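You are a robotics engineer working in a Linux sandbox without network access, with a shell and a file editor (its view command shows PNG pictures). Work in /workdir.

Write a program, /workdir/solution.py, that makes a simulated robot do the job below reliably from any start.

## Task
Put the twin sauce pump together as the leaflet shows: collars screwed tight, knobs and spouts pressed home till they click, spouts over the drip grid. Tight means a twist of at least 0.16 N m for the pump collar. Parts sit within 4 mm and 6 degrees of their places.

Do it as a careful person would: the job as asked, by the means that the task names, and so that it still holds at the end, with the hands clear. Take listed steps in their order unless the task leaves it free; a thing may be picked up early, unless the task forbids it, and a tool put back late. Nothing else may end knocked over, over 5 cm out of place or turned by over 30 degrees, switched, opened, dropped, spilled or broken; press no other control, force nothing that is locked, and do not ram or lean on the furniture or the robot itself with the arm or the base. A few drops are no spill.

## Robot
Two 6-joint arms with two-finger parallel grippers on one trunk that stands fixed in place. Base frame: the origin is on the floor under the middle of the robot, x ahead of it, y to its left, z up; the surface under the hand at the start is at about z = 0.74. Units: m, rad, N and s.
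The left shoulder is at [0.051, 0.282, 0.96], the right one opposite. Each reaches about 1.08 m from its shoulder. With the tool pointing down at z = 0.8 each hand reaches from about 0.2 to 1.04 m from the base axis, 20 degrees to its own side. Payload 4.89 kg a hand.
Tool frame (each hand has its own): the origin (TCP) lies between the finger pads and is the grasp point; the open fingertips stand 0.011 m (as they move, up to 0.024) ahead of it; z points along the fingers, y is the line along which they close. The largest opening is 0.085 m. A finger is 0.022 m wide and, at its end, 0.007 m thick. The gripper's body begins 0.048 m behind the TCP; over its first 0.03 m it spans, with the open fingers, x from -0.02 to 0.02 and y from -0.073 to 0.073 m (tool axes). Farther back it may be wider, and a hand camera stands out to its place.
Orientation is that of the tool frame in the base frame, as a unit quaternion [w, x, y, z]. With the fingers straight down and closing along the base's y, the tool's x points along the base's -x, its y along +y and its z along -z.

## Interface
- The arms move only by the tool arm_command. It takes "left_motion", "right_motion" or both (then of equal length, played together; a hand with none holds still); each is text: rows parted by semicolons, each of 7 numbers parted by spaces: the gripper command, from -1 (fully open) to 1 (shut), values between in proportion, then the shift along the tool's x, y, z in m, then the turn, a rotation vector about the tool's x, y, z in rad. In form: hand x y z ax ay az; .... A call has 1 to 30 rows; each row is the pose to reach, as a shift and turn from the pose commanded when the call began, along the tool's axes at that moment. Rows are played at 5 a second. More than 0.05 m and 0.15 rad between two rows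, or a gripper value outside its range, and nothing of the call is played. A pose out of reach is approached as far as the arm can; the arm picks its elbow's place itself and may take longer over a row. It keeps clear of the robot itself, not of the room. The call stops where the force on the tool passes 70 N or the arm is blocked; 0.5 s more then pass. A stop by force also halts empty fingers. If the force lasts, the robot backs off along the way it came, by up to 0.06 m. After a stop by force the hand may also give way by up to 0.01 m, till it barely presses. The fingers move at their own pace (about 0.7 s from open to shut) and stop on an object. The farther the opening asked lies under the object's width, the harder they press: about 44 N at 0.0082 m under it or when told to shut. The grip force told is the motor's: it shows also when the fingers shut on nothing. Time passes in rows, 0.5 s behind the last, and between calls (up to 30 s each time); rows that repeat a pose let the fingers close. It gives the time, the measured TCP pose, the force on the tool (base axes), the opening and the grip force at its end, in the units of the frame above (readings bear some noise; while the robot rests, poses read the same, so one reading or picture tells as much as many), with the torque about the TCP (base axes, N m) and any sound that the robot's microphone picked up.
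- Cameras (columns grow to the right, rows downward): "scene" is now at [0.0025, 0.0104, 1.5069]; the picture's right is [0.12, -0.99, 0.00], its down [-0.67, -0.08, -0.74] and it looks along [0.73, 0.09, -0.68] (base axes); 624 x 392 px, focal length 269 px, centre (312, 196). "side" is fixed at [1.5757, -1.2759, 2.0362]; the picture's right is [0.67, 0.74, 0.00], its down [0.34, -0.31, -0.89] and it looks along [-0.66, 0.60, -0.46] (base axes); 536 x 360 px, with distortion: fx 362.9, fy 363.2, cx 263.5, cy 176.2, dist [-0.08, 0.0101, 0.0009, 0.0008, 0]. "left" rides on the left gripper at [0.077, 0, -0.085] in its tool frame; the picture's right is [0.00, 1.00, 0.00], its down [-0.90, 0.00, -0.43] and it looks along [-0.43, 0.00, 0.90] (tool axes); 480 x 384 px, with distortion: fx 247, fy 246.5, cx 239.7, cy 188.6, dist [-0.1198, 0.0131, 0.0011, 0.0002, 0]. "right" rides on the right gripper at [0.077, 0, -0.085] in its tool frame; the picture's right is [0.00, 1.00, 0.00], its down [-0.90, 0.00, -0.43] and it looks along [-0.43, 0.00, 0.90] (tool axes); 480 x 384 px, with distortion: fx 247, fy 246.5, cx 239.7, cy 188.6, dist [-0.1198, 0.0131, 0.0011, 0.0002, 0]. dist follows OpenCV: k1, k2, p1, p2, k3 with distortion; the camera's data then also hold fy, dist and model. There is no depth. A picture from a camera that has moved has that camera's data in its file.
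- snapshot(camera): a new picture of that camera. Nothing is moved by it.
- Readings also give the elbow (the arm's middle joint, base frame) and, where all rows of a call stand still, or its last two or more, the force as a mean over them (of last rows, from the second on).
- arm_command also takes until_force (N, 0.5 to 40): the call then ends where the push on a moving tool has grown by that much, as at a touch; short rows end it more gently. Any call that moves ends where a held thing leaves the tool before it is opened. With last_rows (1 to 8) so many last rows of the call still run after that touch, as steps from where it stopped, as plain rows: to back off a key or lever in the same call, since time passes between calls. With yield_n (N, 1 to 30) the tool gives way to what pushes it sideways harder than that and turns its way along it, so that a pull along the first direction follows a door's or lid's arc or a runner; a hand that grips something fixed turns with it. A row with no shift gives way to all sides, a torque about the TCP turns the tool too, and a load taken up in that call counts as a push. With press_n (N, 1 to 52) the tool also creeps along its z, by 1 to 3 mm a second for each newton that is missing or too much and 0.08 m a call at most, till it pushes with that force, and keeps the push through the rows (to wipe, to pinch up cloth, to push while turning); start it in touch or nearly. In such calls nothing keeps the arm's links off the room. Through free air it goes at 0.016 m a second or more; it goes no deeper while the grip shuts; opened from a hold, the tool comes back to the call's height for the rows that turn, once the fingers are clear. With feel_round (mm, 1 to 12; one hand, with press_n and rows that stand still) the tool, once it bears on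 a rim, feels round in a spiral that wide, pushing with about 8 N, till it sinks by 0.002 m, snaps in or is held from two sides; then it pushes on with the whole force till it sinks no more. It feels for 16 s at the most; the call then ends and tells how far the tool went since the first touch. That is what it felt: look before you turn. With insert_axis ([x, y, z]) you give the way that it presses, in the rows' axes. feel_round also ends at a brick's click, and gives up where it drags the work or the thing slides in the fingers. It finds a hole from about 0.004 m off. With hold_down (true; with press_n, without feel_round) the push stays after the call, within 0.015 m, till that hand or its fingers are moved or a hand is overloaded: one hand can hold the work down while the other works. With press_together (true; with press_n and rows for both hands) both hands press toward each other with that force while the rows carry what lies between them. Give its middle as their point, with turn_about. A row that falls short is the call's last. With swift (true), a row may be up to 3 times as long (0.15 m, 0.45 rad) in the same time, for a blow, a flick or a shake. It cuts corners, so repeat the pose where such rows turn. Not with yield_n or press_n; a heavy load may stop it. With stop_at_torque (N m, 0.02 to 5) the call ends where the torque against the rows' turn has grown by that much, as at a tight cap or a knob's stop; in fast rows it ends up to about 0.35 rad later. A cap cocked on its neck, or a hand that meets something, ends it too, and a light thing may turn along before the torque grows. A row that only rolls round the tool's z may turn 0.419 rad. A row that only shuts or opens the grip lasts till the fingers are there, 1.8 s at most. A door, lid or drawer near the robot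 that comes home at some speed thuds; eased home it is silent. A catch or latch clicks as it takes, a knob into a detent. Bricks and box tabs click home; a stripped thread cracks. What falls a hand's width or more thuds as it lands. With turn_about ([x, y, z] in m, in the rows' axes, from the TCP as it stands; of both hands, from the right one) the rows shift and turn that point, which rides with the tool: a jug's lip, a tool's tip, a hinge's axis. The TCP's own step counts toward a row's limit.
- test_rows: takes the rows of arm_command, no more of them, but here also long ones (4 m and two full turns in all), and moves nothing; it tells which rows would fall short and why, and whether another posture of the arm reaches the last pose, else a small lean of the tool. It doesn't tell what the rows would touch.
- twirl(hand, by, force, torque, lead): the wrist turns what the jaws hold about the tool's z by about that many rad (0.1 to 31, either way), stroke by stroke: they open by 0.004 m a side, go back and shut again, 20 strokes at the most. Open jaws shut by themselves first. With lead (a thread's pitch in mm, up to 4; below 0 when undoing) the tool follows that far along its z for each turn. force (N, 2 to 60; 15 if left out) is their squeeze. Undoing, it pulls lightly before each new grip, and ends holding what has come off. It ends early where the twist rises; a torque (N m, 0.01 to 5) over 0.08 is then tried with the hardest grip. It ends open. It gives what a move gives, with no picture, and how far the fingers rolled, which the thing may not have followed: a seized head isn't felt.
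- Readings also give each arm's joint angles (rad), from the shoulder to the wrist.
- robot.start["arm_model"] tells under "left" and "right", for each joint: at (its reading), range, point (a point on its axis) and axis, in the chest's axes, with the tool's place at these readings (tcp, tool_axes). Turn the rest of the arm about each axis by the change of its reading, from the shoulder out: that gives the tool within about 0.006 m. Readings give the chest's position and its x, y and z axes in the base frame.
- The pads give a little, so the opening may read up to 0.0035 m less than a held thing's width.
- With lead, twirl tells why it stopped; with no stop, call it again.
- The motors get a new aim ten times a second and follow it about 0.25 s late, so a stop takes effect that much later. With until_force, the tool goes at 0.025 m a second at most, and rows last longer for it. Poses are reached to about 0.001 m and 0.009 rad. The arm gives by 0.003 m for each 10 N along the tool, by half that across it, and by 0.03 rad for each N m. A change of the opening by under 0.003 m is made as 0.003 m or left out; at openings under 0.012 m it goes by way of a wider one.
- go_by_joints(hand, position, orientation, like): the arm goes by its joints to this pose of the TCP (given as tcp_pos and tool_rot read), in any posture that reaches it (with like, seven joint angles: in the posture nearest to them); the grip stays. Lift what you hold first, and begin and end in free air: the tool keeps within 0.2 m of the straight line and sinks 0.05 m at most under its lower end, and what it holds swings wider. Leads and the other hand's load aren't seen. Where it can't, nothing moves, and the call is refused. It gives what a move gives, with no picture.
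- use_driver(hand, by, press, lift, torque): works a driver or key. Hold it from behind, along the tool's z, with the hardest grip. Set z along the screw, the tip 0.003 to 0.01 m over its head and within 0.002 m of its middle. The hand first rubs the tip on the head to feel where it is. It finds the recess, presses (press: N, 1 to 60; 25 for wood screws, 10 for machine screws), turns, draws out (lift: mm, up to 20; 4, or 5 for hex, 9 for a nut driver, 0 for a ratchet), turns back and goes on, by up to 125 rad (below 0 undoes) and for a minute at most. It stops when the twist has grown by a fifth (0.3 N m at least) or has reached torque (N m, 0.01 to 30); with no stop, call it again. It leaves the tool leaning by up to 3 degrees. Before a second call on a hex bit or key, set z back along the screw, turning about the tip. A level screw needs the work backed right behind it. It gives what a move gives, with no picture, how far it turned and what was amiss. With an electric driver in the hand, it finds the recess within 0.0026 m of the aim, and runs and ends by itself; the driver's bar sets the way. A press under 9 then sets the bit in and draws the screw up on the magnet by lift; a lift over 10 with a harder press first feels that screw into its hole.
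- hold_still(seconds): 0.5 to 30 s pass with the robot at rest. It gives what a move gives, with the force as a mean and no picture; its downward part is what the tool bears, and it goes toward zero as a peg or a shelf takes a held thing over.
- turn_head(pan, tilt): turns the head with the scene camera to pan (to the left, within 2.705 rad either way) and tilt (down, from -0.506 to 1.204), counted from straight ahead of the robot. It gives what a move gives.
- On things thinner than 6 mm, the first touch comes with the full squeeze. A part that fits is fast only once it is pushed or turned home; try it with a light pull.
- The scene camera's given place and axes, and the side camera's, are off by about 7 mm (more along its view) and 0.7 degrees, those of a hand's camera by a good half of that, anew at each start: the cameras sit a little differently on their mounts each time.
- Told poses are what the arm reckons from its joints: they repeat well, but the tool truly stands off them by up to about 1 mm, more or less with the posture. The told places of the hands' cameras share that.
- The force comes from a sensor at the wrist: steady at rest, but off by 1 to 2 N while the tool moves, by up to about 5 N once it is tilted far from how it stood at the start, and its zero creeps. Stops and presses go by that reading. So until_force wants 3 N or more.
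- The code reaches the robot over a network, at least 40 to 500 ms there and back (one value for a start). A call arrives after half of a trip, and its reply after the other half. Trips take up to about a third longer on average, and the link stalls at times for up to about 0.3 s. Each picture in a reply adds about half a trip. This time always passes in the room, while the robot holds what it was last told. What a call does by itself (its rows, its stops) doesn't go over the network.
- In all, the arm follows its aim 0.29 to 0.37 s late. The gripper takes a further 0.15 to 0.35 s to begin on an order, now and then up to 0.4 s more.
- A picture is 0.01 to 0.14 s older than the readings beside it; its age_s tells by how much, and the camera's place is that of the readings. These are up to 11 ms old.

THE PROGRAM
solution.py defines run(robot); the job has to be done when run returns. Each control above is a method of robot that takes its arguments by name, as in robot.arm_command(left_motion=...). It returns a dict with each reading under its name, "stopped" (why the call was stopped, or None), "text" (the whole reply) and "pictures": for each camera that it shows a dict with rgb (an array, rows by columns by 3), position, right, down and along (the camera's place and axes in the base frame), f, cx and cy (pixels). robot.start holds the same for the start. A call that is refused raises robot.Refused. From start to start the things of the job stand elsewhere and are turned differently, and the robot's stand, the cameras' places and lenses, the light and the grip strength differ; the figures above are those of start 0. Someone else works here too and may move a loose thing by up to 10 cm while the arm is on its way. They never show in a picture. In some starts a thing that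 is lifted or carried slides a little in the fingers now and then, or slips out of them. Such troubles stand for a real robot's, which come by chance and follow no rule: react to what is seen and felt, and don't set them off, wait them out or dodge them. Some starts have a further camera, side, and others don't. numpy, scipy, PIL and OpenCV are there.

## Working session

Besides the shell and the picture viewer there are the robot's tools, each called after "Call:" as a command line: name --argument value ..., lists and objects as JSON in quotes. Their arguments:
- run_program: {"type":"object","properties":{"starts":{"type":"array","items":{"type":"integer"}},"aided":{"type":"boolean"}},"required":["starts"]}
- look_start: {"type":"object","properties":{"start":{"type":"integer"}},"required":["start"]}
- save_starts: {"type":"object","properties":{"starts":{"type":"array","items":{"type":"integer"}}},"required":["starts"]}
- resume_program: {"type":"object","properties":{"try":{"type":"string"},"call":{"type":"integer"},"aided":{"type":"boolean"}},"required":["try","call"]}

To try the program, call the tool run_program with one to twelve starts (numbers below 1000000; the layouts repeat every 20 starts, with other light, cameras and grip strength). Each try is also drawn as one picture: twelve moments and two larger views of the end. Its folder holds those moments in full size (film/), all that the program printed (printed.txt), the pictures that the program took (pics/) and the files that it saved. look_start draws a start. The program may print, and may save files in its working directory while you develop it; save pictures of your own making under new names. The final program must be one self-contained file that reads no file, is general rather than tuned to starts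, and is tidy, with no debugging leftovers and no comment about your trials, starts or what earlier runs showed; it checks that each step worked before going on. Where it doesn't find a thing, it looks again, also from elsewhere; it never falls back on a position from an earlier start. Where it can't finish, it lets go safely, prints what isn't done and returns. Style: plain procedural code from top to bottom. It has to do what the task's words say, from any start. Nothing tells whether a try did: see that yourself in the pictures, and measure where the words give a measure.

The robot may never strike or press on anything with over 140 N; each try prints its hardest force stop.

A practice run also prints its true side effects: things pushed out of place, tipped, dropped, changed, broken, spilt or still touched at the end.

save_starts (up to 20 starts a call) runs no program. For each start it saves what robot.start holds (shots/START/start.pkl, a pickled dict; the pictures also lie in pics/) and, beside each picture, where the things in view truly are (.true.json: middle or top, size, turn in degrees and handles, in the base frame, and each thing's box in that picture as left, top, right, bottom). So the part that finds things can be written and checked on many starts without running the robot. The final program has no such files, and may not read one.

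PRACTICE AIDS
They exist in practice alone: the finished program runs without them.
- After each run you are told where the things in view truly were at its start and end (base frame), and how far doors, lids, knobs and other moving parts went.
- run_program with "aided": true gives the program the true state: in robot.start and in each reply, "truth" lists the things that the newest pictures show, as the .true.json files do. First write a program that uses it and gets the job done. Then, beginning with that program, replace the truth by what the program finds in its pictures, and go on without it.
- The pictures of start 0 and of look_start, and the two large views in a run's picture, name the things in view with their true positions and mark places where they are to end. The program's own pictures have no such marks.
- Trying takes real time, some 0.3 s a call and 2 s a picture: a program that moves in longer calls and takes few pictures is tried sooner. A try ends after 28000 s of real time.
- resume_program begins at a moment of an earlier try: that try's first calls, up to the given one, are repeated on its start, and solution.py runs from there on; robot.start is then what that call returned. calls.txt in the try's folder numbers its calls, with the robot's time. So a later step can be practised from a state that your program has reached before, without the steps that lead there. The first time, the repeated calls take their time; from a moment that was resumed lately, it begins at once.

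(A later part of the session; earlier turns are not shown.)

```bash
cd /workdir; cat dev/task.py | head -620
```

```text
# ---------------------------------------------------------------- The job

PER_SAUCE = ('cylinder', 'ball', 'spring', 'plunger', 'collar', 'ring', 'knob', 'sign', 'spout')
STEPS = [('left', 'pan'), ('right', 'grid')] + [(hand, name) for name in PER_SAUCE for hand in SIDE]
ROUND = ('cylinder', 'ball', 'spring', 'plunger', 'collar', 'ring', 'knob')
DROPPED_IN = ('cylinder', 'ball', 'spring')
ON_LEDGE = ('pan', 'grid')
MADE_FAST = ('collar', 'knob', 'spout')
# Where the fingertips take each part and how wide it is there, in mm.
GRIPS = {
    'pan': ((0, 98.5, 9), 3), 'grid': ((0, 0, 17), 12), 'cylinder': ((0, 0, 73), 44.4), 'ball': ((0, 0, 5.5), 19),
    'spring': ((0, 0, 26), 28), 'plunger': ((0, 0, 72), 12), 'collar': ((0, 0, 4), 56), 'ring': ((0, 0, 3), 24),
    'knob': ((0, 0, 7), 38), 'sign': ((0, 0, 23), 50), 'spout': ((-6, 0, 57), 12),
}
# How far back on the station each part goes, and its foot's height as it enters, as it is set in and in the end, in mm.
SEATS = {
    'pan': (LEDGE - 3, 21, 21, 14), 'grid': (LEDGE + 0.3, 34, 17, 17), 'cylinder': (NECK, 147, 76, 64),
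    'ball': (NECK, 152, 149, 68), 'spring': (NECK, 152, 129, 67.5), 'plunger': (NECK, 152, 112.5, 112.5),
    'collar': (NECK, 207.5, 146.5, 140), 'ring': (NECK, 207.5, 156, 156), 'knob': (NECK, 207.5, 199.7, 198.3),
    'sign': (SLOT, 147, 135, 135), 'spout': (SOCKET, 150.5, 136.9, 135),
}
# The parts that may catch on a rim just short of their seat, and how much too high (mm) they still count as set in.
LEEWAY = {'collar': 2, 'knob': 4}
# The yaws, pitches and rolls (degrees) in which a fallen part may lie.
ANY_YAW = range(0, 360, 15)
ATTITUDES = {
    **dict.fromkeys(('pan', 'grid'), (range(-90, 90, 5), (-20, 0, 20), range(-18, 19, 6))),
    **dict.fromkeys(('cylinder', 'plunger', 'collar', 'knob'), (ANY_YAW, range(0, 181, 15), [0])),
    **dict.fromkeys(('spring', 'ring'), (ANY_YAW, range(0, 91, 15), [0])),
    'ball': ([0], [0], [0]),
    'sign': (ANY_YAW, (0, 70, 90, 110), range(-75, 76, 25)),
    'spout': (ANY_YAW, (-20, 0, 20), (-110, -90, -70, 0, 70, 90, 110)),
}
# For a part that lies on its side: how far from its foot it is taken, and each turn about its axis with the width.
ALL_ROUND = np.arange(24) * np.pi / 12
WAISTS = {name: (height, [(spin, width) for spin in ALL_ROUND]) for name, height, width in (
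    ('cylinder', 52, 37), ('spring', 22, 28), ('plunger', 34, 12),
    ('collar', 16, 56), ('ring', 15, 24), ('knob', 17, 38))}
WAISTS['sign'] = 24, [(0, 50), (np.pi, 50), (np.pi / 2, 4), (-np.pi / 2, 4)]
WAISTS['spout'] = 45, [(np.pi / 2, 12), (-np.pi / 2, 12)]
# A height that clears everything on the table, and the most that a hand may lean over the station.
CLEAR, LEVEL = 0.99, 1.4
# What has been seen and done so far. Each hand keeps its own fit of the station, as its camera has errors of its own.
WORLD = {'tray': {}, 'station': {}, 'parts': {}, 'holders': [], 'fitted': [], 'overviews': {}, 'floors': {},
         'blocked': []}


class Stuck(Exception):
    """A step that could not be done."""


def swing_of(name, swing):
    """The turn about the vertical that is worth searching for this part: none if it is round."""
    return 0.0 if name in ROUND else swing


def new_part(hand, name, place, axes=np.eye(3)):
    """The part as a thing that stands upright."""
    colour, patches = PAINTS[name]
    return dict(name=name, shape=SHAPES[name], paint=[(SAUCE[hand] if colour == 'sauce' else colour, patches)],
                place=place, axes=axes, free=freedom((0.01, 0.01, 0.0003), (0, 0, swing_of(name, 0.1))))


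def fallen_part(hand, name):
    """The part as a thing that may show any of its sides."""
    part = new_part(hand, name, np.zeros(3))
    part['shape'] = part['shape'] + FALLEN_EDGES.get(name, [])
    part['paint'] = part['paint'] + FALLEN_PAINTS.get(name, [])
    return part


def stands(part):
    """Whether the part is upright, or nearly."""
    return part['axes'][2, 2] > 0.82


def park(hand):
    """Open the hand and bring it to its own side, clear of the work."""
    STATE['opening'][hand] = WIDE
    travel(hand, WORLD['tray'][hand]['place'] + [-0.22, 0.17 * SIDE[hand], 0.28], pointing(), CLEAR)


# ---------------------------------------------------------------- Finding the trays and the parts on them

def find_trays():
    """Find the two blue trays with the head camera, turning the head if they don't show."""
    x, y = np.meshgrid(np.arange(0.3, 1.3, 0.005), np.arange(-0.9, 0.9, 0.005), indexing='ij')
    points = np.dstack([x, y, np.full_like(x, TRAY_FLOOR)])
    for pan, tilt in ((0, 0.75), (0.3, 0.6), (-0.3, 0.9)):
        call('turn_head', pan=pan, tilt=tilt)
        view = look('scene')
        blue = sample(colour_map(view, 'blue'), project(view, points)) * in_sight(view, points)
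        score = 3 * cv2.blur(blue, (55, 63)) - 2.25 * cv2.blur(blue, (67, 75))
        for hand, side in SIDE.items():
            own = score * (side * y > 0)
            if own.max() > 0.35:
                WORLD['tray'][hand] = dict(shape=TRAY, paint=[], place=points.reshape(-1, 3)[own.argmax()],
                                           axes=np.eye(3), free=freedom((0.01, 0.01, 0), (0, 0, 0.1)))
        if len(WORLD['tray']) == 2:
            return
    raise Stuck('the trays are not in sight')


def mount_from_marks(hand, views, marks):
    """A first guess at the camera's mount, such that the marks agree between the views; tells whether there is one."""
    sights = []
    for k, mark in enumerate(marks):
        middle = (hull_points(mark) - mark['place']).mean(0) * UP
        for view in views:
            seen = locate([view], mark, 0.02)
            if seen['score'] > 0.25 and seen['count'] > 30:
                sights.append((k, view, middle, project(view, seen['place'] + middle)))
    if len(sights) < 12:
        return False

    def places(state):
        return [mark['place'] + [x, y, 0] for mark, (x, y) in zip(marks, state[6:].reshape(-1, 2) * MM)]

    def misses(state):
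        feet = places(state)
        errors = [project(view, feet[k] + middle, state[:6] * MM) - pixel for k, view, middle, pixel in sights]
        return np.concatenate(errors + [0.03 * state])

    best = least_squares(misses, np.zeros(6 + 2 * len(marks)), loss='cauchy').x
    MOUNT[hand] = best[:6] * MM
    for mark, place in zip(marks, places(best)):
        mark['place'] = place
    return True


def calibrate(hand, views):
    """Work out how the hand's camera sits on its mount, from the round parts and its own fingers in several views."""
    marks = [locate(views[:1], new_part(hand, name, WORLD['tray'][hand]['place']), 0.15)
             for name in ('cylinder', 'plunger', 'collar', 'ring', 'knob')]
    marks = [mark for mark in marks if mark['score'] > 0.25]
    if not mount_from_marks(hand, views, marks):
        return False
    blend = dict(views[0], maps={}, **{key: np.mean([view[key] for view in views], 0) for key in ('rgb', 'image')})
    tcp, axes = blend.pop('tool')
    fingers = dict(shape=finger_edges(1) + finger_edges(-1), paint=[], place=tcp, axes=axes, free=freedom([0.003] * 3))
    fingers = best_fit([blend], spots([blend], fingers, level_grid(0.014, 0.001), 4))
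    off = fingers['place'] - tcp
    MOUNT[hand] = MOUNT[hand] - np.r_[blend['axes'] @ off, 0, 0, 0]
    for mark in marks:
        mark['place'] = mark['place'] - off * [1, 1, 0]
    fingers.update(place=tcp, free=freedom(), views=[blend] * len(views))
    refine(views, marks + [fingers], with_mount=True)
    return fingers['match'] > 0.4 and np.median([mark['match'] for mark in marks]) > 0.3


def survey(hand):
    """Look at the hand's tray from several sides and note where its parts stand."""
    for aside in (0, 0.02, -0.02):
        views = []
        for x, y, z, lean in ((-0.02, 0, 0.28, 0), (0.02, 0.07, 0.18, 0), (0.02, -0.07, 0.18, 0), (0.03, 0, 0.14, 0),
                              (-0.12, 0, 0.14, 0.35)):
            move(hand, WORLD['tray'][hand]['place'] + [x, y + aside, z], pointing(0, lean))
            views.append(look(hand))
        if calibrate(hand, views):
            break
    else:
        raise Stuck(f'the parts on the {hand} tray are not recognised')
    tray = dict(WORLD['tray'][hand], paint=[('blue', rectangle(-150, 150, -126, 126, 0))])
    tray = WORLD['tray'][hand] = locate(views, tray, 0.03, 0.12)
    for name in ('grid', 'pan', 'cylinder', 'collar', 'knob', 'ring', 'sign', 'plunger', 'spout', 'spring', 'ball'):
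        if (hand, name) in STEPS:
            part = locate(views, new_part(hand, name, tray['place'], tray['axes']), 0.15, swing_of(name, 0.12))
            WORLD['parts'][hand, name] = part
            views = [hide(view, [part]) for view in views]
            if name in HOLDERS:
                WORLD['holders'].append(dict(part, shape=HOLDERS[name]))
    park(hand)


def gap_between_trays():
    """The point on the table halfway between the trays."""
    return (WORLD['tray']['left']['place'] + WORLD['tray']['right']['place']) / 2 * [1, 1, 0] + TABLE * UP


def trespass(hand, place):
    """How far the place lies inside the room that is kept for the other arm."""
    return SIDE[hand] * (gap_between_trays()[1] - place[1]) - 0.25


# ---------------------------------------------------------------- The station

def on_station(station, u, v, z):
    """The point u to the back, v to the left and z up (mm) from the middle of the station's foot."""
    return station['place'] + station['axes'] @ np.array([u, v, z]) * MM


def seat(hand, name, height):
    """The point at this height (mm) on the axis of the part's seat."""
    return on_station(WORLD['station'][hand], SEATS[name][0], 0 if name in ON_LEDGE else 65 * SIDE[hand], height)


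def seated_part(hand, name):
    """The part as it is to sit in the end."""
    return new_part(hand, name, seat(hand, name, SEATS[name][3]), WORLD['station'][hand]['axes'])


def station_edges():
    """The station's edges that no fitted part covers."""
    frame = [] if ('left', 'pan') in WORLD['fitted'] else FRAME
    return BODY + frame + [edge for hand in SIDE for edge in BORES[hand] if (hand, 'cylinder') not in WORLD['fitted']]


def find_station(hand, near):
    """Search for the station about this place, then fit it from close by."""
    guess = dict(shape=station_edges(), paint=LABELS, place=near, axes=np.eye(3),
                 free=freedom((0.01, 0.01, 0.001), (0, 0, 0.1)))
    for aside in (0, 0.08, -0.08):
        travel(hand, near + [-0.22, aside, 0.27], pointing(0, 0.3), 1.0)
        station = locate([look(hand)], guess, 0.15, 0.3)
        if station['score'] > 0.2:
            travel(hand, on_station(station, -110, 40 * SIDE[hand], 260), pointing(0, 0.35), 1.0)
            station = locate([look(hand)], station, 0.008, 0.02)
            if station['score'] > 0.2:
                return station
    raise Stuck('the station is not in sight')


def refit_station(hand, view):
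    """The station as it shows in this view, close to where the hand has last seen it."""
    return locate([view], dict(WORLD['station'][hand], shape=station_edges(), paint=[]), 0.004, 0.02)


def working_place():
    """The place between the trays, as far off as may be, where both hands reach all over the station."""
    place = gap_between_trays()
    while any(stretch(hand, place + [SLOT * MM, 0.065 * SIDE[hand], 0.215], pointing()) > 0.8 for hand in SIDE):
        place[0] -= 0.002
    return place


def socket_grip(hand):
    """The pose in which the hand takes the spout socket on its side, leaning as far as its reach demands."""
    socket = seat(hand, 'spout', 134.5)
    yaw = yaw_of(WORLD['station'][hand]['axes']) - 0.6 * SIDE[hand]
    for lean in np.arange(0.5, 1.11, 0.05):
        axes = pointing(yaw, lean)
        if stretch(hand, socket + 0.06 * UP, axes) < ARM:
            tips = socket + (0.002 + 0.011 * np.sin(lean)) * UP + turn(yaw * UP) @ [0.005, 0, 0]
            return tips - tip_ahead(0.02) * axes[:, 2], axes
    raise Stuck('the station is out of reach')


def draw_station(goal):
    """Take the station by its two spout sockets and slide it to the goal, square to the robot."""
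    grips = {hand: socket_grip(hand) for hand in SIDE}
    STATE['opening'].update(left=0.042, right=0.042)
    move_hands({hand: (place + 0.03 * (UP - axes[:, 2]), axes) for hand, (place, axes) in grips.items()})
    move_hands({hand: (place + 0.025 * UP, axes) for hand, (place, axes) in grips.items()})
    if not move_hands(grips, stride=0.005, until_force=6)['stopped']:
        set_jaws(0.006, *SIDE)
        if all(abs(reading(hand, 'opening') - 0.02) < 0.004 for hand in SIDE):
            square = WORLD['station']['right']['axes'].T
            middle = (WORLD['station']['left']['place'] + WORLD['station']['right']['place']) / 2
            aim = goal + [-0.004, 0, 0.0015 + middle[2] - TABLE]
            ends = {hand: (aim + square @ (place - middle), square @ axes) for hand, (place, axes) in grips.items()}
            move_hands(ends, stride=0.012)
        set_jaws(0.042, *SIDE)
    move_hands({hand: (where(hand)[0] + 0.04 * UP - 0.02 * where(hand)[1][:, 2], None) for hand in SIDE})
    for hand in SIDE:
        park(hand)


def bring_station_near(near):
    """Draw the station to where the hands can work on it from above, and note where it stood."""
    goal = working_place()
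    for _ in range(4):
        for hand in SIDE:
            station = WORLD['station'][hand] = find_station(hand, near)
            near = station['place']
            WORLD.setdefault('home', near)
            park(hand)
        if np.linalg.norm(station['place'] - goal) < 0.015 and abs(yaw_of(station['axes'])) < 0.06:
            return
        draw_station(goal)
        near = goal
    raise Stuck('the station could not be drawn into reach')


def fingertips_at(hand, u, v, z):
    """The pose in which the open fingertips stand side by side before the station, their front corners at u."""
    station = WORLD['station'][hand]
    axes = pointing(yaw_of(station['axes']), 0.3)
    return on_station(station, u - 10.5, v, z) - tip_ahead(WIDE) * axes[:, 2], axes


def push_station_back(hand):
    """Push the station back to where it stood, with both fingertips on the front edge of its plate."""
    for _ in range(3):
        way = (WORLD['home'] - WORLD['station'][hand]['place']) * [1, 1, 0]
        if np.linalg.norm(way) < 0.03:
            return
        place, axes = fingertips_at(hand, -105 - 14, 0, 7)
        travel(hand, place + 0.04 * UP, axes, CLEAR)
        if not move(hand, place, stride=0.005, until_force=5)['stopped']:
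            move(hand, place + [0.014, 0, 0], stride=0.004)
            move(hand, place + [0.014, 0, 0] + way, stride=0.008)
        shift(hand, np.array([-0.04, 0, 0.02]))
        WORLD['station'][hand] = find_station(hand, WORLD['home'])
        park(hand)
    raise Stuck('the station is not back in its place')


# ---------------------------------------------------------------- What stands in the way

def other_parts(hand, name):
< truncated lines 313-328 >
...ace, axes, opening, points):
    """The least gap between the gripper in this pose and the points."""
    x, y, z = ((points - place) @ axes).T
    back = tip_ahead(opening) - z
    half_width = np.minimum(opening / 2 + 0.008 + 0.45 * np.maximum(back, 0), 0.075)
    fingers = np.max([abs(x) - np.where(back < 0.036, 0.011, 0.02), abs(y) - half_width, -back], 0)
    body = np.max([x - 0.11, -x - 0.053, abs(y) - 0.06, 0.08 - back], 0)
    return min(fingers.min(), body.min())


def clear_of(points, place, axes):
    """The place, raised till the open gripper is clear of the points."""
    while clearance(place, axes, WIDE, points) < 0.01:
        place = place + 0.01 * UP
    return place


def ground(hand, points):
    """The height of what lies under each point: the table, a tray, the station's plate or its top."""
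    station, height = WORLD['station'][hand], TABLE
    levels = [(tray, -160, 160, 135, 4) for tray in WORLD['tray'].values()]
    levels += [(station, -105, 105, 130, 13), (station, -25, 105, 130, 134.5)]
    for thing, front, back, half_width, top in levels:
        u, v, _ = np.moveaxis((points - thing['place']) @ thing['axes'] / MM, -1, 0)
        height = np.where((u > front) & (u < back) & (abs(v) < half_width), TABLE + top * MM, height)
    return height


def on_ground(hand, point):
    """The point, brought down to what lies under it."""
    return np.r_[point[:2], ground(hand, point)]


def behind_station(hand, view, points):
    """Which points the station hides in this view."""
    rays = (points + share * (view['place'] - points) for share in np.arange(0.03, 0.6, 0.03))
    return np.any([ray[..., 2] < ground(hand, ray) for ray in rays], 0)


# ---------------------------------------------------------------- Searching for a part that has moved or fallen

def overview(hand):
    """A picture of the hand's tray and the station, always from the same pose."""
    STATE['opening'][hand] = WIDE
    place = gap_between_trays() + [-0.075, 0.17 * SIDE[hand], 0.42]
    travel(hand, place + [0, 0.02 * SIDE[hand], 0], pointing(0, 0.15), CLEAR)
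    move(hand, place, rest=2)
    return look(hand)


def change_at(before, now, points):
    """How surely two overviews differ at each of the points."""
    old, new = (np.log(view['image'] + 15) for view in (before, now))
    new = sample(new - np.median(new - old, axis=(0, 1)), project(now, points))
    low, high = (sample(spread(old, np.ones((3, 3))), project(before, points)) for spread in (cv2.erode, cv2.dilate))
    return np.clip(np.maximum(new - high, low - new).max(-1) / 0.15 - 0.5, 0, 1)


def changed_spots(hand, name, before, now, highest):
    """The spots, up to this height, where something shows now that was not there before; the likeliest first."""
    x, y = np.meshgrid(np.arange(-0.22, 0.3, 0.002), np.arange(-0.24, 0.52, 0.002), indexing='ij')
    points = gap_between_trays() + np.dstack([x, SIDE[hand] * y, 0 * x])
    points[..., 2] = ground(hand, points) + 0.01
    part = fallen_part(hand, name)
    blue, colour = (sample(colour_map(now, paint), project(now, points)) for paint in ('blue', part['paint'][0][0]))
    visible = in_sight(now, points) & ~behind_station(hand, now, points) & (points[..., 2] < highest)
    weight = change_at(before, now, points) * (1 - blue) * (0.3 + colour) * visible
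    size, found = bounds(part)[1].max(), []
    for _ in range(3):
        spot = points.reshape(-1, 3)[cv2.GaussianBlur(weight, (0, 0), size / 0.006).argmax()]
        near = np.linalg.norm((points - spot)[..., :2], axis=2) < 0.7 * size + 0.005
        if weight[near].sum() < 6:
            break
        found.append(on_ground(hand, np.average(points[near], 0, weight[near])))
        weight[near] = 0
    return found


def novelty(hand, part, now):
    """How surely the part is something new in the overview, and not a likeness of what stood there before."""
    points = hull_points(part)
    points = points[in_sight(now, points) & ~behind_station(hand, now, points + 0.01 * UP)]
    if len(points) < 6:
        return 0.7
    first, latest = WORLD['overviews'][hand]
    earlier = [latest] if ground(hand, middle_of(part)) > TRAY_FLOOR + 0.005 else [latest, first]
    return min(max(change_at(before, now, points).mean() for before in earlier) / 0.4, 1)


def look_round(hand, name, spot):
    """Pictures of a spot from several sides, with the things blanked out that could be taken for the part."""
    known = other_parts(hand, name) + [seated_part(*step) for step in WORLD['fitted'] if step[1] == name]
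    if name == 'ball':
        known += [dict(shape=socket_edges(), place=seat(own, 'spout', 0), axes=np.eye(3)) for own in SIDE]
    points, views = obstacles(hand, name), []
    for x, y in ((-0.04, 0), (0.05, 0.11), (0.1, 0), (0.05, -0.11)):
        place = spot + [x, y, 0.145]
        place[1] += SIDE[hand] * max(trespass(hand, place), 0)
        place = clear_of(points, within_reach(hand, place, pointing()), pointing())
        travel(hand, within_reach(hand, place, pointing()), pointing(), CLEAR)
        views.append(look(hand))
    free = [view for view in views if not behind_station(hand, view, spot + 0.01 * UP)]
    return [hide(view, known) for view in free or views]


def attitudes(name):
    """The ways in which the part may have come to lie."""
    yaws, pitches, rolls = ATTITUDES[name]
    return [Rot.from_euler('ZYX', (yaw, pitch, roll), degrees=True).as_matrix()
            for yaw in yaws for pitch in pitches for roll in rolls if name not in ROUND or yaw == 0 or pitch % 180]


def tidy_pose(hand, part):
    """Of the poses in which the part looks the same, the handiest; a slight tilt counts as none."""
    name, axes = part['name'], part['axes']
    if name in ROUND:
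        axis = -axes[:, 2] if name in ('spring', 'ring') and axes[:, 2] @ [-0.3, 0, 1] < 0 else axes[:, 2]
        axes = np.eye(3) if name == 'ball' or axis[2] > 0.985 else Rot.align_vectors([axis], [UP])[0].as_matrix()
    elif stands(part):
        axes = axes * [-1, -1, 1] if name != 'spout' and axes[0, 0] < 0 else axes
        axes = turn(yaw_of(axes) * UP) if axes[2, 2] > (0.9995 if name in ON_LEDGE else 0.995) else axes
    tidy = dict(new_part(hand, name, part['place'] + (part['axes'] - axes) @ bounds(part)[0], axes), fallen=True)
    if not stands(tidy):
        points = hull_points(part)
        sunk = max(ground(hand, points).min() - points[:, 2].min(), 0)
        tidy.update(shape=part['shape'], place=tidy['place'] + sunk * UP)
    return tidy


def text_up(views, sign):
    """The sign, turned the way in which its lettering shows in the upper half."""
    flipped = dict(sign, axes=sign['axes'] * [1, -1, -1], place=2 * middle_of(sign) - sign['place'])
    return max(sign, flipped, key=lambda way: paint_agreement(views, dict(way, paint=[('busy', LETTERING)])))


def search_part(hand, name, handled):
    """Look for a part that is not where it was. Once handled, it may lie anywhere and in any way."""
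    STATE['opening'][hand] = WIDE
    last = middle_of(WORLD['parts'][hand, name])
    if not handled:
        upright = new_part(hand, name, np.r_[last[:2], TRAY_FLOOR], WORLD['tray'][hand]['axes'])
        moved = locate(look_round(hand, name, on_ground(hand, last)), upright, 0.15, swing_of(name, 0.3))
        if moved['score'] > (0.2 if np.linalg.norm(middle_of(moved) - last) < 0.015 else 0.33):
            return moved
    now, (first, latest) = overview(hand), WORLD['overviews'][hand]
    places = changed_spots(hand, name, latest, now, CLEAR)
    places.insert(1, on_ground(hand, last))
    places += [seat(hand, name, SEATS[name][2])] + changed_spots(hand, name, first, now, TRAY_FLOOR + 0.015)
    tried, best = [], {'score': 0.12}
    while places:
        spot = places.pop(0)
        if any(np.linalg.norm(spot - other) < 0.012 for other in tried):
            continue
        tried.append(spot)
        views = look_round(hand, name, spot)
        found = locate_freely(views, fallen_part(hand, name), attitudes(name), spot)
        if np.linalg.norm(middle_of(found) - last) > 0.015:
            found['score'] *= novelty(hand, found, now)
        if found['score'] > best['score']:
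            best = text_up(views, found) if name == 'sign' else found
            sure = best['score'] > 0.26 and not WORLD['blocked']
            places = [np.r_[middle_of(best)[:2], spot[2]]] + ([] if sure else places)
    return tidy_pose(hand, best) if best['score'] > 0.17 else None


# ---------------------------------------------------------------- Taking a part

def upright_grips(hand, part):
    """Ways to take a standing part as it goes into its seat: fingertip point, spin, lean, width and cost."""
    name = part['name']
    (x, y, z), width = GRIPS[name]
    for spin in np.arange(-7, 8) * 0.225 if name in ROUND else [0]:
        ways = []
        for lean in np.arange(0.2 if name in ON_LEDGE else 0, 0.71, 0.05):
            tips = part['place'] + part['axes'] @ [x, y, max(z, 2 + 11 * np.sin(lean))] * MM
            if stretch(hand, tips + 0.07 * UP, part['axes'] @ pointing(spin, lean)) < ARM:
                ways.append((tips, spin, lean, width * MM, 0.005 * lean + 0.004 * bool(ways)))
        yield from ways[::4]


def lying_grips(hand, part):
    """Ways to take a lying part from above, best so that it stands once the hand is turned level."""
    height, across = WAISTS.get(part['name'], (0, []))
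    waist, floor = part['place'] + height * MM * part['axes'][:, 2], hull_points(part)[:, 2].min()
    first = np.arctan2(part['axes'][2, 1], part['axes'][2, 0]) if part['name'] in ROUND else 0
    for spin, width in across:
        for lean in np.arange(-20, 37) / 10:
            axes = part['axes'] @ pointing(first + spin, lean)
            corner = 0.011 * abs(axes[2, 0]) + (width / 2 + 12) * MM * abs(axes[2, 1])
            depth = min(waist[2] - corner - floor + 0.001, 0.012)
            handy = axes[2, 2] < -0.87 and abs(yaw_of(axes)) < 2.6
            if handy and depth > 0 and stretch(hand, waist + 0.05 * UP, axes) < ARM:
                cost = 0.004 * np.arccos(-axes[2, 2]) - 0.3 * depth
                cost += 0.01 * (not 0 <= lean <= LEVEL) + 0.005 * (lean < 0)
                yield waist + depth * axes[:, 2], first + spin, lean, width * MM, cost


def plan_grip(hand, part):
    """The grip that takes the part with the most room to spare; one that has already failed counts less."""
    points, plans = obstacles(hand, part['name']), []
    for tips, spin, lean, width, cost in upright_grips(hand, part) if stands(part) else lying_grips(hand, part):
        axes = part['axes'] @ pointing(spin, lean)
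        place = tips - tip_ahead(width) * axes[:, 2]
        cost += 0.001 * abs(yaw_of(axes) - yaw_of(aimed(hand)))
        cost += 0.01 * sum(np.trace(axes.T @ grip['axes']) > 2.9 and np.linalg.norm(tips - grip['tips']) < 0.01
                           for grip in WORLD['blocked'])
        for room in (0.018, 0.01):
            merit = min(clearance(place, axes, width + room, points), 0.004) + 0.2 * room - cost
            plans.append(dict(place=place, axes=axes, tips=tips, spin=spin, lean=lean, width=width,
                              opening=width + room, merit=merit))
    if not plans or trespass(hand, part['place']) > 0:
        raise Stuck(f"the {hand} {part['name']} lies where the hand cannot take it")
    return max(plans, key=lambda plan: plan['merit'])


def spot_part(hand, name):
    """Fit the part in a new picture; tells whether it is still where it was."""
    last = WORLD['parts'][hand, name]
    part = locate([look(hand)], last, 0.008, swing_of(name, 0.04))
    if name == 'spout' and stands(last):
        # From above, a spout shows too thin to better its pose.
        aside = (part['place'] - last['place']) @ last['axes'][:, 1]
        return 'fallen' in last or (part['score'] > 0.18 and abs(aside) < 0.005)
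    if part['score'] < 0.18 or np.linalg.norm(part['place'] - last['place']) > 0.006:
        return 'fallen' in last
    WORLD['parts'][hand, name] = part
    return True


def holds(hand, grip):
    """Whether the fingers stand as far apart as the part is wide."""
    return abs(reading(hand, 'opening') - grip['width']) < min(0.004, 0.6 * grip['width'])


def approach(hand, name):
    """Bring the fingers over the part, looking at it on the way down; tells whether it is still there."""
    grip = plan_grip(hand, WORLD['parts'][hand, name])
    above = np.r_[grip['place'][:2], max(grip['place'][2] + 0.035, TRAY_FLOOR + 0.13)]
    STATE['opening'][hand] = WIDE
    travel(hand, clear_of(obstacles(hand, name), above, grip['axes']), grip['axes'], CLEAR)
    if not spot_part(hand, name):
        return False
    grip = plan_grip(hand, WORLD['parts'][hand, name])
    STATE['opening'][hand] = grip['opening']
    move(hand, np.r_[grip['place'][:2], where(hand)[0][2]], grip['axes'], rest=3)
    gap = where(hand)[0][2] - hull_points(WORLD['parts'][hand, name])[:, 2].max()
    return gap < 0.07 or (not feel_down(hand, gap - 0.05, 0.005) and spot_part(hand, name))


def take(hand, name):
    """Pick the part up. Returns it with its pose in the tool's frame and whether it is ready to go in, or None."""
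    if not approach(hand, name):
        return None
    part = WORLD['parts'][hand, name]
    grip = plan_grip(hand, part)
    move(hand, np.r_[grip['place'][:2], where(hand)[0][2]], grip['axes'])
    move(hand, grip['place'], stride=0.005, until_force=5)
    if where(hand)[0][2] < grip['place'][2] + (0.003 if stands(part) else 0.35 * grip['width']):
        set_jaws(max(grip['width'] - 0.014, 0), hand)
    if not holds(hand, grip):
        set_jaws(grip['opening'], hand)
        WORLD['blocked'].append(grip)
        return None
    here, axes = where(hand)
    local = (part['place'] - here) @ axes
    local[1] = (part['place'] - grip['tips']) @ axes[:, 1]
    move(hand, here + 0.055 * (part['axes'][:, 2] if stands(part) else UP), stride=0.012)
    ready = bool(stands(part) and (name != 'collar' or grip['lean'] == 0))
    return dict(part, place=local, axes=axes.T @ part['axes'], grip=grip, ready=ready)


# ---------------------------------------------------------------- Setting a part in

def in_hand(hand, held):
    """The held part in the base frame."""
    here, axes = where(hand)
    return dict(held, place=here + axes @ held['place'], axes=axes @ held['axes'])


def hold_as(hand, held, part):
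    """Note that the held part truly hangs in this pose."""
    here, axes = where(hand)
    held.update(place=(part['place'] - here) @ axes, axes=axes.T @ part['axes'])


def foot_height(hand, held):
    """How high the held part's foot is over the table, in mm."""
    return (in_hand(hand, held)['place'][2] - TABLE) / MM


def tool_over_seat(hand, held, height):
    """The tool's pose that holds the part upright over its seat, with its foot at this height (mm)."""
    axes = WORLD['station'][hand]['axes'] @ turn(-held['grip']['spin'] * UP) @ held['axes'].T
```

```bash
cd /workdir; sed -n '310,332p;612,950p' dev/task.py
```

```text
# ---------------------------------------------------------------- What stands in the way

def other_parts(hand, name):
    """The parts that are yet to be fitted, but for this one."""
    return [part for step, part in WORLD['parts'].items() if step != (hand, name)]


def obstacles(hand, name):
    """Points on everything that stands on the table, but for this part."""
    station = WORLD['station'][hand]
    block = np.mgrid[-25:106:10, -130:131:10, 14:135:20].reshape(3, -1).T
    plate = np.mgrid[-105:-24:10, -130:131:10, 13:14].reshape(3, -1).T
    things = other_parts(hand, name) + [seated_part(*step) for step in WORLD['fitted']] + WORLD['holders']
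    things += [*WORLD['tray'].values(), dict(station, shape=station_edges())]
    solid = station['place'] + np.r_[block, plate] * MM @ station['axes'].T
    return np.concatenate([hull_points(thing) for thing in things] + [solid])


def clearance(place, axes, opening, points):
    """The least gap between the gripper in this pose and the points."""
    x, y, z = ((points - place) @ axes).T
    back = tip_ahead(opening) - z
    half_width = np.minimum(opening / 2 + 0.008 + 0.45 * np.maximum(back, 0), 0.075)

def foot_height(hand, held):
    """How high the held part's foot is over the table, in mm."""
    return (in_hand(hand, held)['place'][2] - TABLE) / MM


def tool_over_seat(hand, held, height):
    """The tool's pose that holds the part upright over its seat, with its foot at this height (mm)."""
    axes = WORLD['station'][hand]['axes'] @ turn(-held['grip']['spin'] * UP) @ held['axes'].T
    return seat(hand, held['name'], height) - axes @ held['place'], axes


def check_grip(hand, view, held):
    """See whether the part has slid down in the fingers, and take that into account."""
    part = in_hand(hand, held)
    guess = dict(part, place=part['place'] - 0.005 * UP, free=freedom((0.0005, 0.0005, 0.002)))
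    seen = best_fit([view], spots([view], guess, [(freedom((0, 0, 0.001))[0], 7)], 3))
    slide = part['place'][2] - seen['place'][2]
    if seen['score'] > 0.28 and slide > 0.003:
        hold_as(hand, held, dict(part, place=part['place'] - slide * UP))


def check_spout(hand, held):
    """The spout is edge-on to the hand that holds it, so the other hand looks how it hangs over its socket."""
    other, side = OTHER[hand], SIDE[hand]
    travel(other, on_station(WORLD['station'][other], -50, -60 * side, 300), pointing(1.2 * side, 0.35), 1.0)
    view = look(other)
    park(other)
    socket = dict(shape=socket_edges(), paint=[], place=on_station(refit_station(other, view), SOCKET, 65 * side, 0),
                  axes=np.eye(3), free=freedom((0.002, 0, 0.001)))
    offset = best_fit([view], [socket])['place'] - seat(hand, 'spout', 0)
    part, lever = in_hand(hand, held), -0.065 * UP
    guess = dict(shape=SPOUT_RISER + (SPOUT_ARCH if held['ready'] else []), paint=[], axes=part['axes'],
                 place=part['place'] + offset - 0.007 * UP, free=freedom((0.003, 0, 0.003), (0, 0.05, 0), lever))
    ways = list(zip(freedom((0.001, 0, 0.0015), (0, 0.025, 0), lever), (8, 9, 12)))
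    seen = best_fit([view], spots([view], guess, ways, 6))
    if seen['score'] > 0.2:
        hold_as(hand, held, dict(seen, place=seen['place'] - offset))


def carry(hand, held):
    """Carry the held part up and level with its seat, then in from the side; from near the station, high over it."""
    place, axes = tool_over_seat(hand, held, SEATS[held['name']][1] + 25)
    across = WORLD['station'][hand]['axes'][:, 1]
    aside = across @ (where(hand)[0] - place)
    if held['name'] not in ON_LEDGE and aside * SIDE[hand] < 0.12:
        travel(hand, place, axes, tool_over_seat(hand, held, 240)[0][2])
    elif travel(hand, place + aside * across, axes, place[2]):
        move(hand, place)


def lower_in(hand, held, spiral):
    """Lower the held part into its seat, feeling round for the way in at each rim it meets; tells whether it is in."""
    name = held['name']
    _, entry, rest, _ = SEATS[name]
    lowest, deep_enough = rest - (0 if name in DROPPED_IN else 4), rest + LEEWAY.get(name, 8.5)
    move(hand, *tool_over_seat(hand, held, entry + 25))
    if not move(hand, *tool_over_seat(hand, held, entry + 10), stride=0.005, until_force=5)['stopped']:
        settle(hand, seat(hand, name, entry + 10), held['place'])
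        feel_down(hand, (entry + 10 - lowest) * MM)
    rim = np.inf
    while deep_enough < foot_height(hand, held) < rim - 3 and holds(hand, held['grip']):
        rim = foot_height(hand, held)
        press(hand, 8, feel_round=spiral)
        if foot_height(hand, held) > deep_enough:
            feel_down(hand, (foot_height(hand, held) - lowest) * MM)
    if foot_height(hand, held) < deep_enough and holds(hand, held['grip']):
        return True
    shift(hand, (entry + 25 - foot_height(hand, held)) * MM * UP)
    return False


def let_go(hand, away=0.04 * UP):
    """Open the fingers a little and draw them away."""
    set_jaws(min(float(reading(hand, 'opening')) + 0.009, WIDE), hand)
    move(hand, where(hand)[0] + away, stride=0.015)


def put_back(hand, held):
    """Put the part down where it was taken from, if the hand still holds it."""
    if holds(hand, held['grip']):
        travel(hand, held['grip']['place'] + 0.05 * UP, held['grip']['axes'], CLEAR + 0.06)
        feel_down(hand, 0.05)
        let_go(hand)


def set_in(hand, held):
    """Carry the held part over its seat and lower it in; tells whether it is there. If not, it is put back."""
    name = held['name']
    if holds(hand, held['grip']):
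        carry(hand, held)
    for spiral in (4, 7, 10):
        if not holds(hand, held['grip']):
            return False
        view = look(hand)
        if name not in ON_LEDGE:
            station = refit_station(hand, hide(view, [in_hand(hand, held)]))
            if station['score'] < 0.18:
                put_back(hand, held)
                bring_station_near(WORLD['station'][hand]['place'])
                return False
            WORLD['station'][hand] = station
        if name == 'spout':
            check_spout(hand, held)
        elif name not in ('ball', 'spring'):
            check_grip(hand, view, held)
        if lower_in(hand, held, spiral):
            return True
    put_back(hand, held)
    return False


def set_down(hand, held):
    """Stand the held part on the station's top, a spout in its socket, so that it can be taken anew."""
    station, lean = WORLD['station'][hand], held['grip']['lean']
    yaw, turning_place = yaw_of(station['axes']), on_station(station, -40, 0, 285)
    axes = pointing(yaw, min(lean, LEVEL)) if lean >= 0 else pointing(1.3 * SIDE[hand])
    travel(hand, turning_place, pointing(yaw), turning_place[2])
    move(hand, turning_place, axes)
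    if held['name'] == 'spout' and 0 < lean <= LEVEL:
        move(hand, *tool_over_seat(hand, held, SEATS['spout'][1] + 25))
        check_spout(hand, held)
        down = any(holds(hand, held['grip']) and lower_in(hand, held, spiral) for spiral in (5, 8, 12))
    else:
        corners = hull_points(in_hand(hand, held))
        foot = np.r_[(corners.min(0) + corners.max(0))[:2] / 2, corners[:, 2].min()]
        move(hand, where(hand)[0] + on_station(station, 8, 0, 160) - foot, stride=0.02)
        down = holds(hand, held['grip']) and feel_down(hand, 0.04)
    if down:
        WORLD['parts'][hand, held['name']] = in_hand(hand, held)
        let_go(hand, -0.045 * axes[:, 2])
    move(hand, np.r_[where(hand)[0][:2], turning_place[2]])
    move(hand, turning_place, pointing(yaw))
    put_back(hand, held)


# ---------------------------------------------------------------- Making a part fast and checking it

def clicked():
    """Whether a click has been heard since the part was taken."""
    return 'snap' in STATE['heard']


def press_home(hand, forces):
    """Press harder and harder till the part clicks; tells whether it has."""
    for force in forces:
        if not clicked():
            press(hand, force)
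    press(hand, 2)
    return clicked()


def press_knob(hand):
    """Press the knob home with the tips of the shut fingers."""
    STATE['opening'][hand] = 0.012
    top = seat(hand, 'knob', SEATS['knob'][2] + 24)
    move(hand, top + (0.012 + tip_ahead(0.012)) * UP, pointing(), rest=4)
    home = feel_down(hand, 0.017) and press_home(hand, (25, 35, 44, 52))
    shift(hand, 0.025 * UP)
    return home


def press_spout(hand, held):
    """Press the spout home, with a new grip if it has slid in the fingers."""
    axes = WORLD['station'][hand]['axes']
    place = seat(hand, 'spout', SEATS['spout'][2]) + axes @ GRIPS['spout'][0] * MM + tip_ahead(0.012) * UP
    if np.linalg.norm(place - where(hand)[0]) > 0.006 and not clicked():
        set_jaws(0.024, hand)
        move(hand, place, pointing(yaw_of(axes)), stride=0.005, until_force=5)
        set_jaws(0, hand)
    return holds(hand, held['grip']) and press_home(hand, (14, 20, 27, 35, 42))


def nudge_pan(hand):
    """The pan rests on the rim of its frame: push it from the front and from both ends, so that it drops in."""
    STATE['opening'][hand] = WIDE
    for start, end in (((LEDGE - 37, 0), (LEDGE - 26.5, 0)), ((LEDGE + 10, -63), (LEDGE + 10, -55.4)),
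                       ((LEDGE + 10, 63), (LEDGE + 10, 55.4))):
        move(hand, *fingertips_at(hand, *start, 55), rest=2)
        if not move(hand, *fingertips_at(hand, *start, 28), stride=0.005, until_force=5)['stopped']:
            move(hand, *fingertips_at(hand, *end, 28), stride=0.001, until_force=4)
            move(hand, *fingertips_at(hand, *start, 28), stride=0.005)
        move(hand, *fingertips_at(hand, *start, 55))


def regrip_collar(hand, held):
    """Take the collar anew where it sits on its neck and ease it onto the thread; tells whether it is held."""
    width = held['grip']['width']
    place = seat(hand, 'collar', SEATS['collar'][2] + GRIPS['collar'][0][2]) + tip_ahead(width) * UP
    set_jaws(WIDE, hand)
    travel(hand, place + 0.025 * UP, pointing(), place[2] + 0.025)
    if not move(hand, place, stride=0.005, until_force=5)['stopped']:
        set_jaws(width - 0.014, hand)
    if holds(hand, held['grip']):
        press(hand, 8, feel_round=3)
    return holds(hand, held['grip'])


def screw_collar(hand, held):
    """Turn the collar down its two turns of thread till the twist tells that it is tight."""
    rolled = 0
    for _ in range(4):
        reply = call('twirl', hand=hand, by=16, force=20, torque=0.25, lead=3)
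        STATE['aim'].pop(hand, None)
        STATE['opening'][hand] = float(reading(hand, 'opening'))
        rolled += reply['fingers rolled']
        if 'rose to the torque' in (reply['stopped'] or '') and rolled > 8:
            return
        if not regrip_collar(hand, held):
            break
    raise Stuck(f'the {hand} collar does not get tight')


def seen_in_bore(hand, name):
    """Look down the cylinder: the ball shows as a disc on its floor, and the spring hides the floor's edge."""
    axes = pointing(yaw_of(WORLD['station'][hand]['axes']) + SIDE[hand])
    travel(hand, seat(hand, name, 185) - 0.077 * axes[:, 0], axes, TABLE + 0.185)
    view = look(hand)
    bottom = dict(paint=[], place=seat(hand, name, 68), axes=np.eye(3), free=freedom((0.002, 0.002, 0)))
    floor = locate([view], dict(bottom, shape=circle(0, 15.3)), 0.005)['score']
    if name == 'spring':
        return floor < 0.82 * WORLD['floors'][hand]
    WORLD['floors'][hand] = floor
    if name == 'ball':
        return locate([view], dict(bottom, shape=circle(9, 9.4)), 0.008)['score'] > 0.33
    return floor > 0.42


def seated(hand, name):
    """Look whether the part sits in its place."""
    STATE['opening'][hand] = WIDE
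    if name in DROPPED_IN:
        return seen_in_bore(hand, name)
    station, part = WORLD['station'][hand], seated_part(hand, name)
    if name in ON_LEDGE:
        travel(hand, on_station(station, -115, 0, 125), pointing(yaw_of(station['axes']), 0.3), 0)
    else:
        axes = pointing(-1.0 * SIDE[hand])
        travel(hand, seat(hand, name, 245) + 0.02 * axes[:, 0], axes, TABLE + 0.245)
    if name == 'plunger':
        part.update(shape=wall(45, 93, 5.9) + circle(95, 4.9), paint=[])
    part['free'] = freedom((0.002, 0.002, 0.001), (0.02, 0.02, swing_of(name, 0.03)))
    return locate([look(hand)], part, 0.003)['score'] > 0.25


def in_place(hand, part):
    """Whether a part that a search has found stands in its seat."""
    home = seated_part(hand, part['name'])
    return np.linalg.norm(part['place'] - home['place']) < 0.004 and part['axes'][2, 2] > 0.997


def finish(hand, held):
    """Make the part fast where the leaflet says so and let go; tells whether it is home."""
    name = held['name']
    if name == 'collar':
        screw_collar(hand, held)
    fast = name != 'spout' or press_spout(hand, held)
    let_go(hand)
    if name == 'pan':
        nudge_pan(hand)
    if name == 'knob':
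        return press_knob(hand)
    return fast if name in MADE_FAST else seated(hand, name)


def fell_in(hand, name):
    """Whether a part that has left the fingers over its seat has gone in by itself."""
    if name in MADE_FAST + ON_LEDGE or np.linalg.norm((where(hand)[0] - seat(hand, name, 0))[:2]) > 0.07:
        return False
    travel(hand, seat(hand, name, 255), pointing(), CLEAR)
    return seated(hand, name)


# ---------------------------------------------------------------- The whole job

def fit_part(hand, name):
    """Fetch one part and fit it; one that has been moved, has fallen or sits askew is searched for and taken again."""
    view = overview(hand)
    WORLD['overviews'][hand] = WORLD['overviews'].get(hand, [view])[0], view
    handled, WORLD['blocked'] = False, []
    for _ in range(8):
        held = take(hand, name)
        STATE['heard'], handled = '', handled or held is not None
        delivered = held is not None and held['ready'] and set_in(hand, held)
        if delivered and finish(hand, held):
            return
        if held is None:
            shift(hand, 0.04 * UP)
        elif not held['ready']:
            set_down(hand, held)
        elif not delivered and fell_in(hand, name):
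            return
        part = search_part(hand, name, handled)
        # A part that was let go in its seat and shows nowhere else has sunk in out of sight.
        if delivered and name not in MADE_FAST and (part is None or in_place(hand, part)):
            return
        if part is None:
            raise Stuck(f'the {hand} {name} is not to be found')
        WORLD['parts'][hand, name] = part
    raise Stuck(f'the {hand} {name} could not be brought to its place')


def assemble():
    """Find everything, draw the station near and fit the parts in the leaflet's order."""
    find_trays()
    for hand in SIDE:
        survey(hand)
    bring_station_near(gap_between_trays() + [0.13, 0, 0])
    for hand, name in STEPS:
        fit_part(hand, name)
        del WORLD['parts'][hand, name]
        WORLD['fitted'].append((hand, name))
        park(hand)


def clear_away():
    """Set down what a hand may still hold, bring the hands clear and leave the station where it stood."""
    for hand in WORLD['tray']:
        if reading(hand, 'finger_force') > 10 and reading(hand, 'opening') > 0.001:
            feel_down(hand, 0.3, 0.01)
            let_go(hand)
        park(hand)
    if len(WORLD['station']) == 2:
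        push_station_back('right')


def run(robot):
    """Do the job, clear away even if it cannot be finished, and tell what is left to do."""
    STATE.update(robot=robot, reply=robot.start)
    for stage in (assemble, clear_away):
        try:
            stage()
        except (Stuck, robot.Refused) as trouble:
            print(f'Stopped: {trouble}.')
    left_to_do = [f'{hand} {name}' for hand, name in STEPS if (hand, name) not in WORLD['fitted']]
    print('Not fitted: ' + ', '.join(left_to_do) if left_to_do else 'All parts are fitted.')
```

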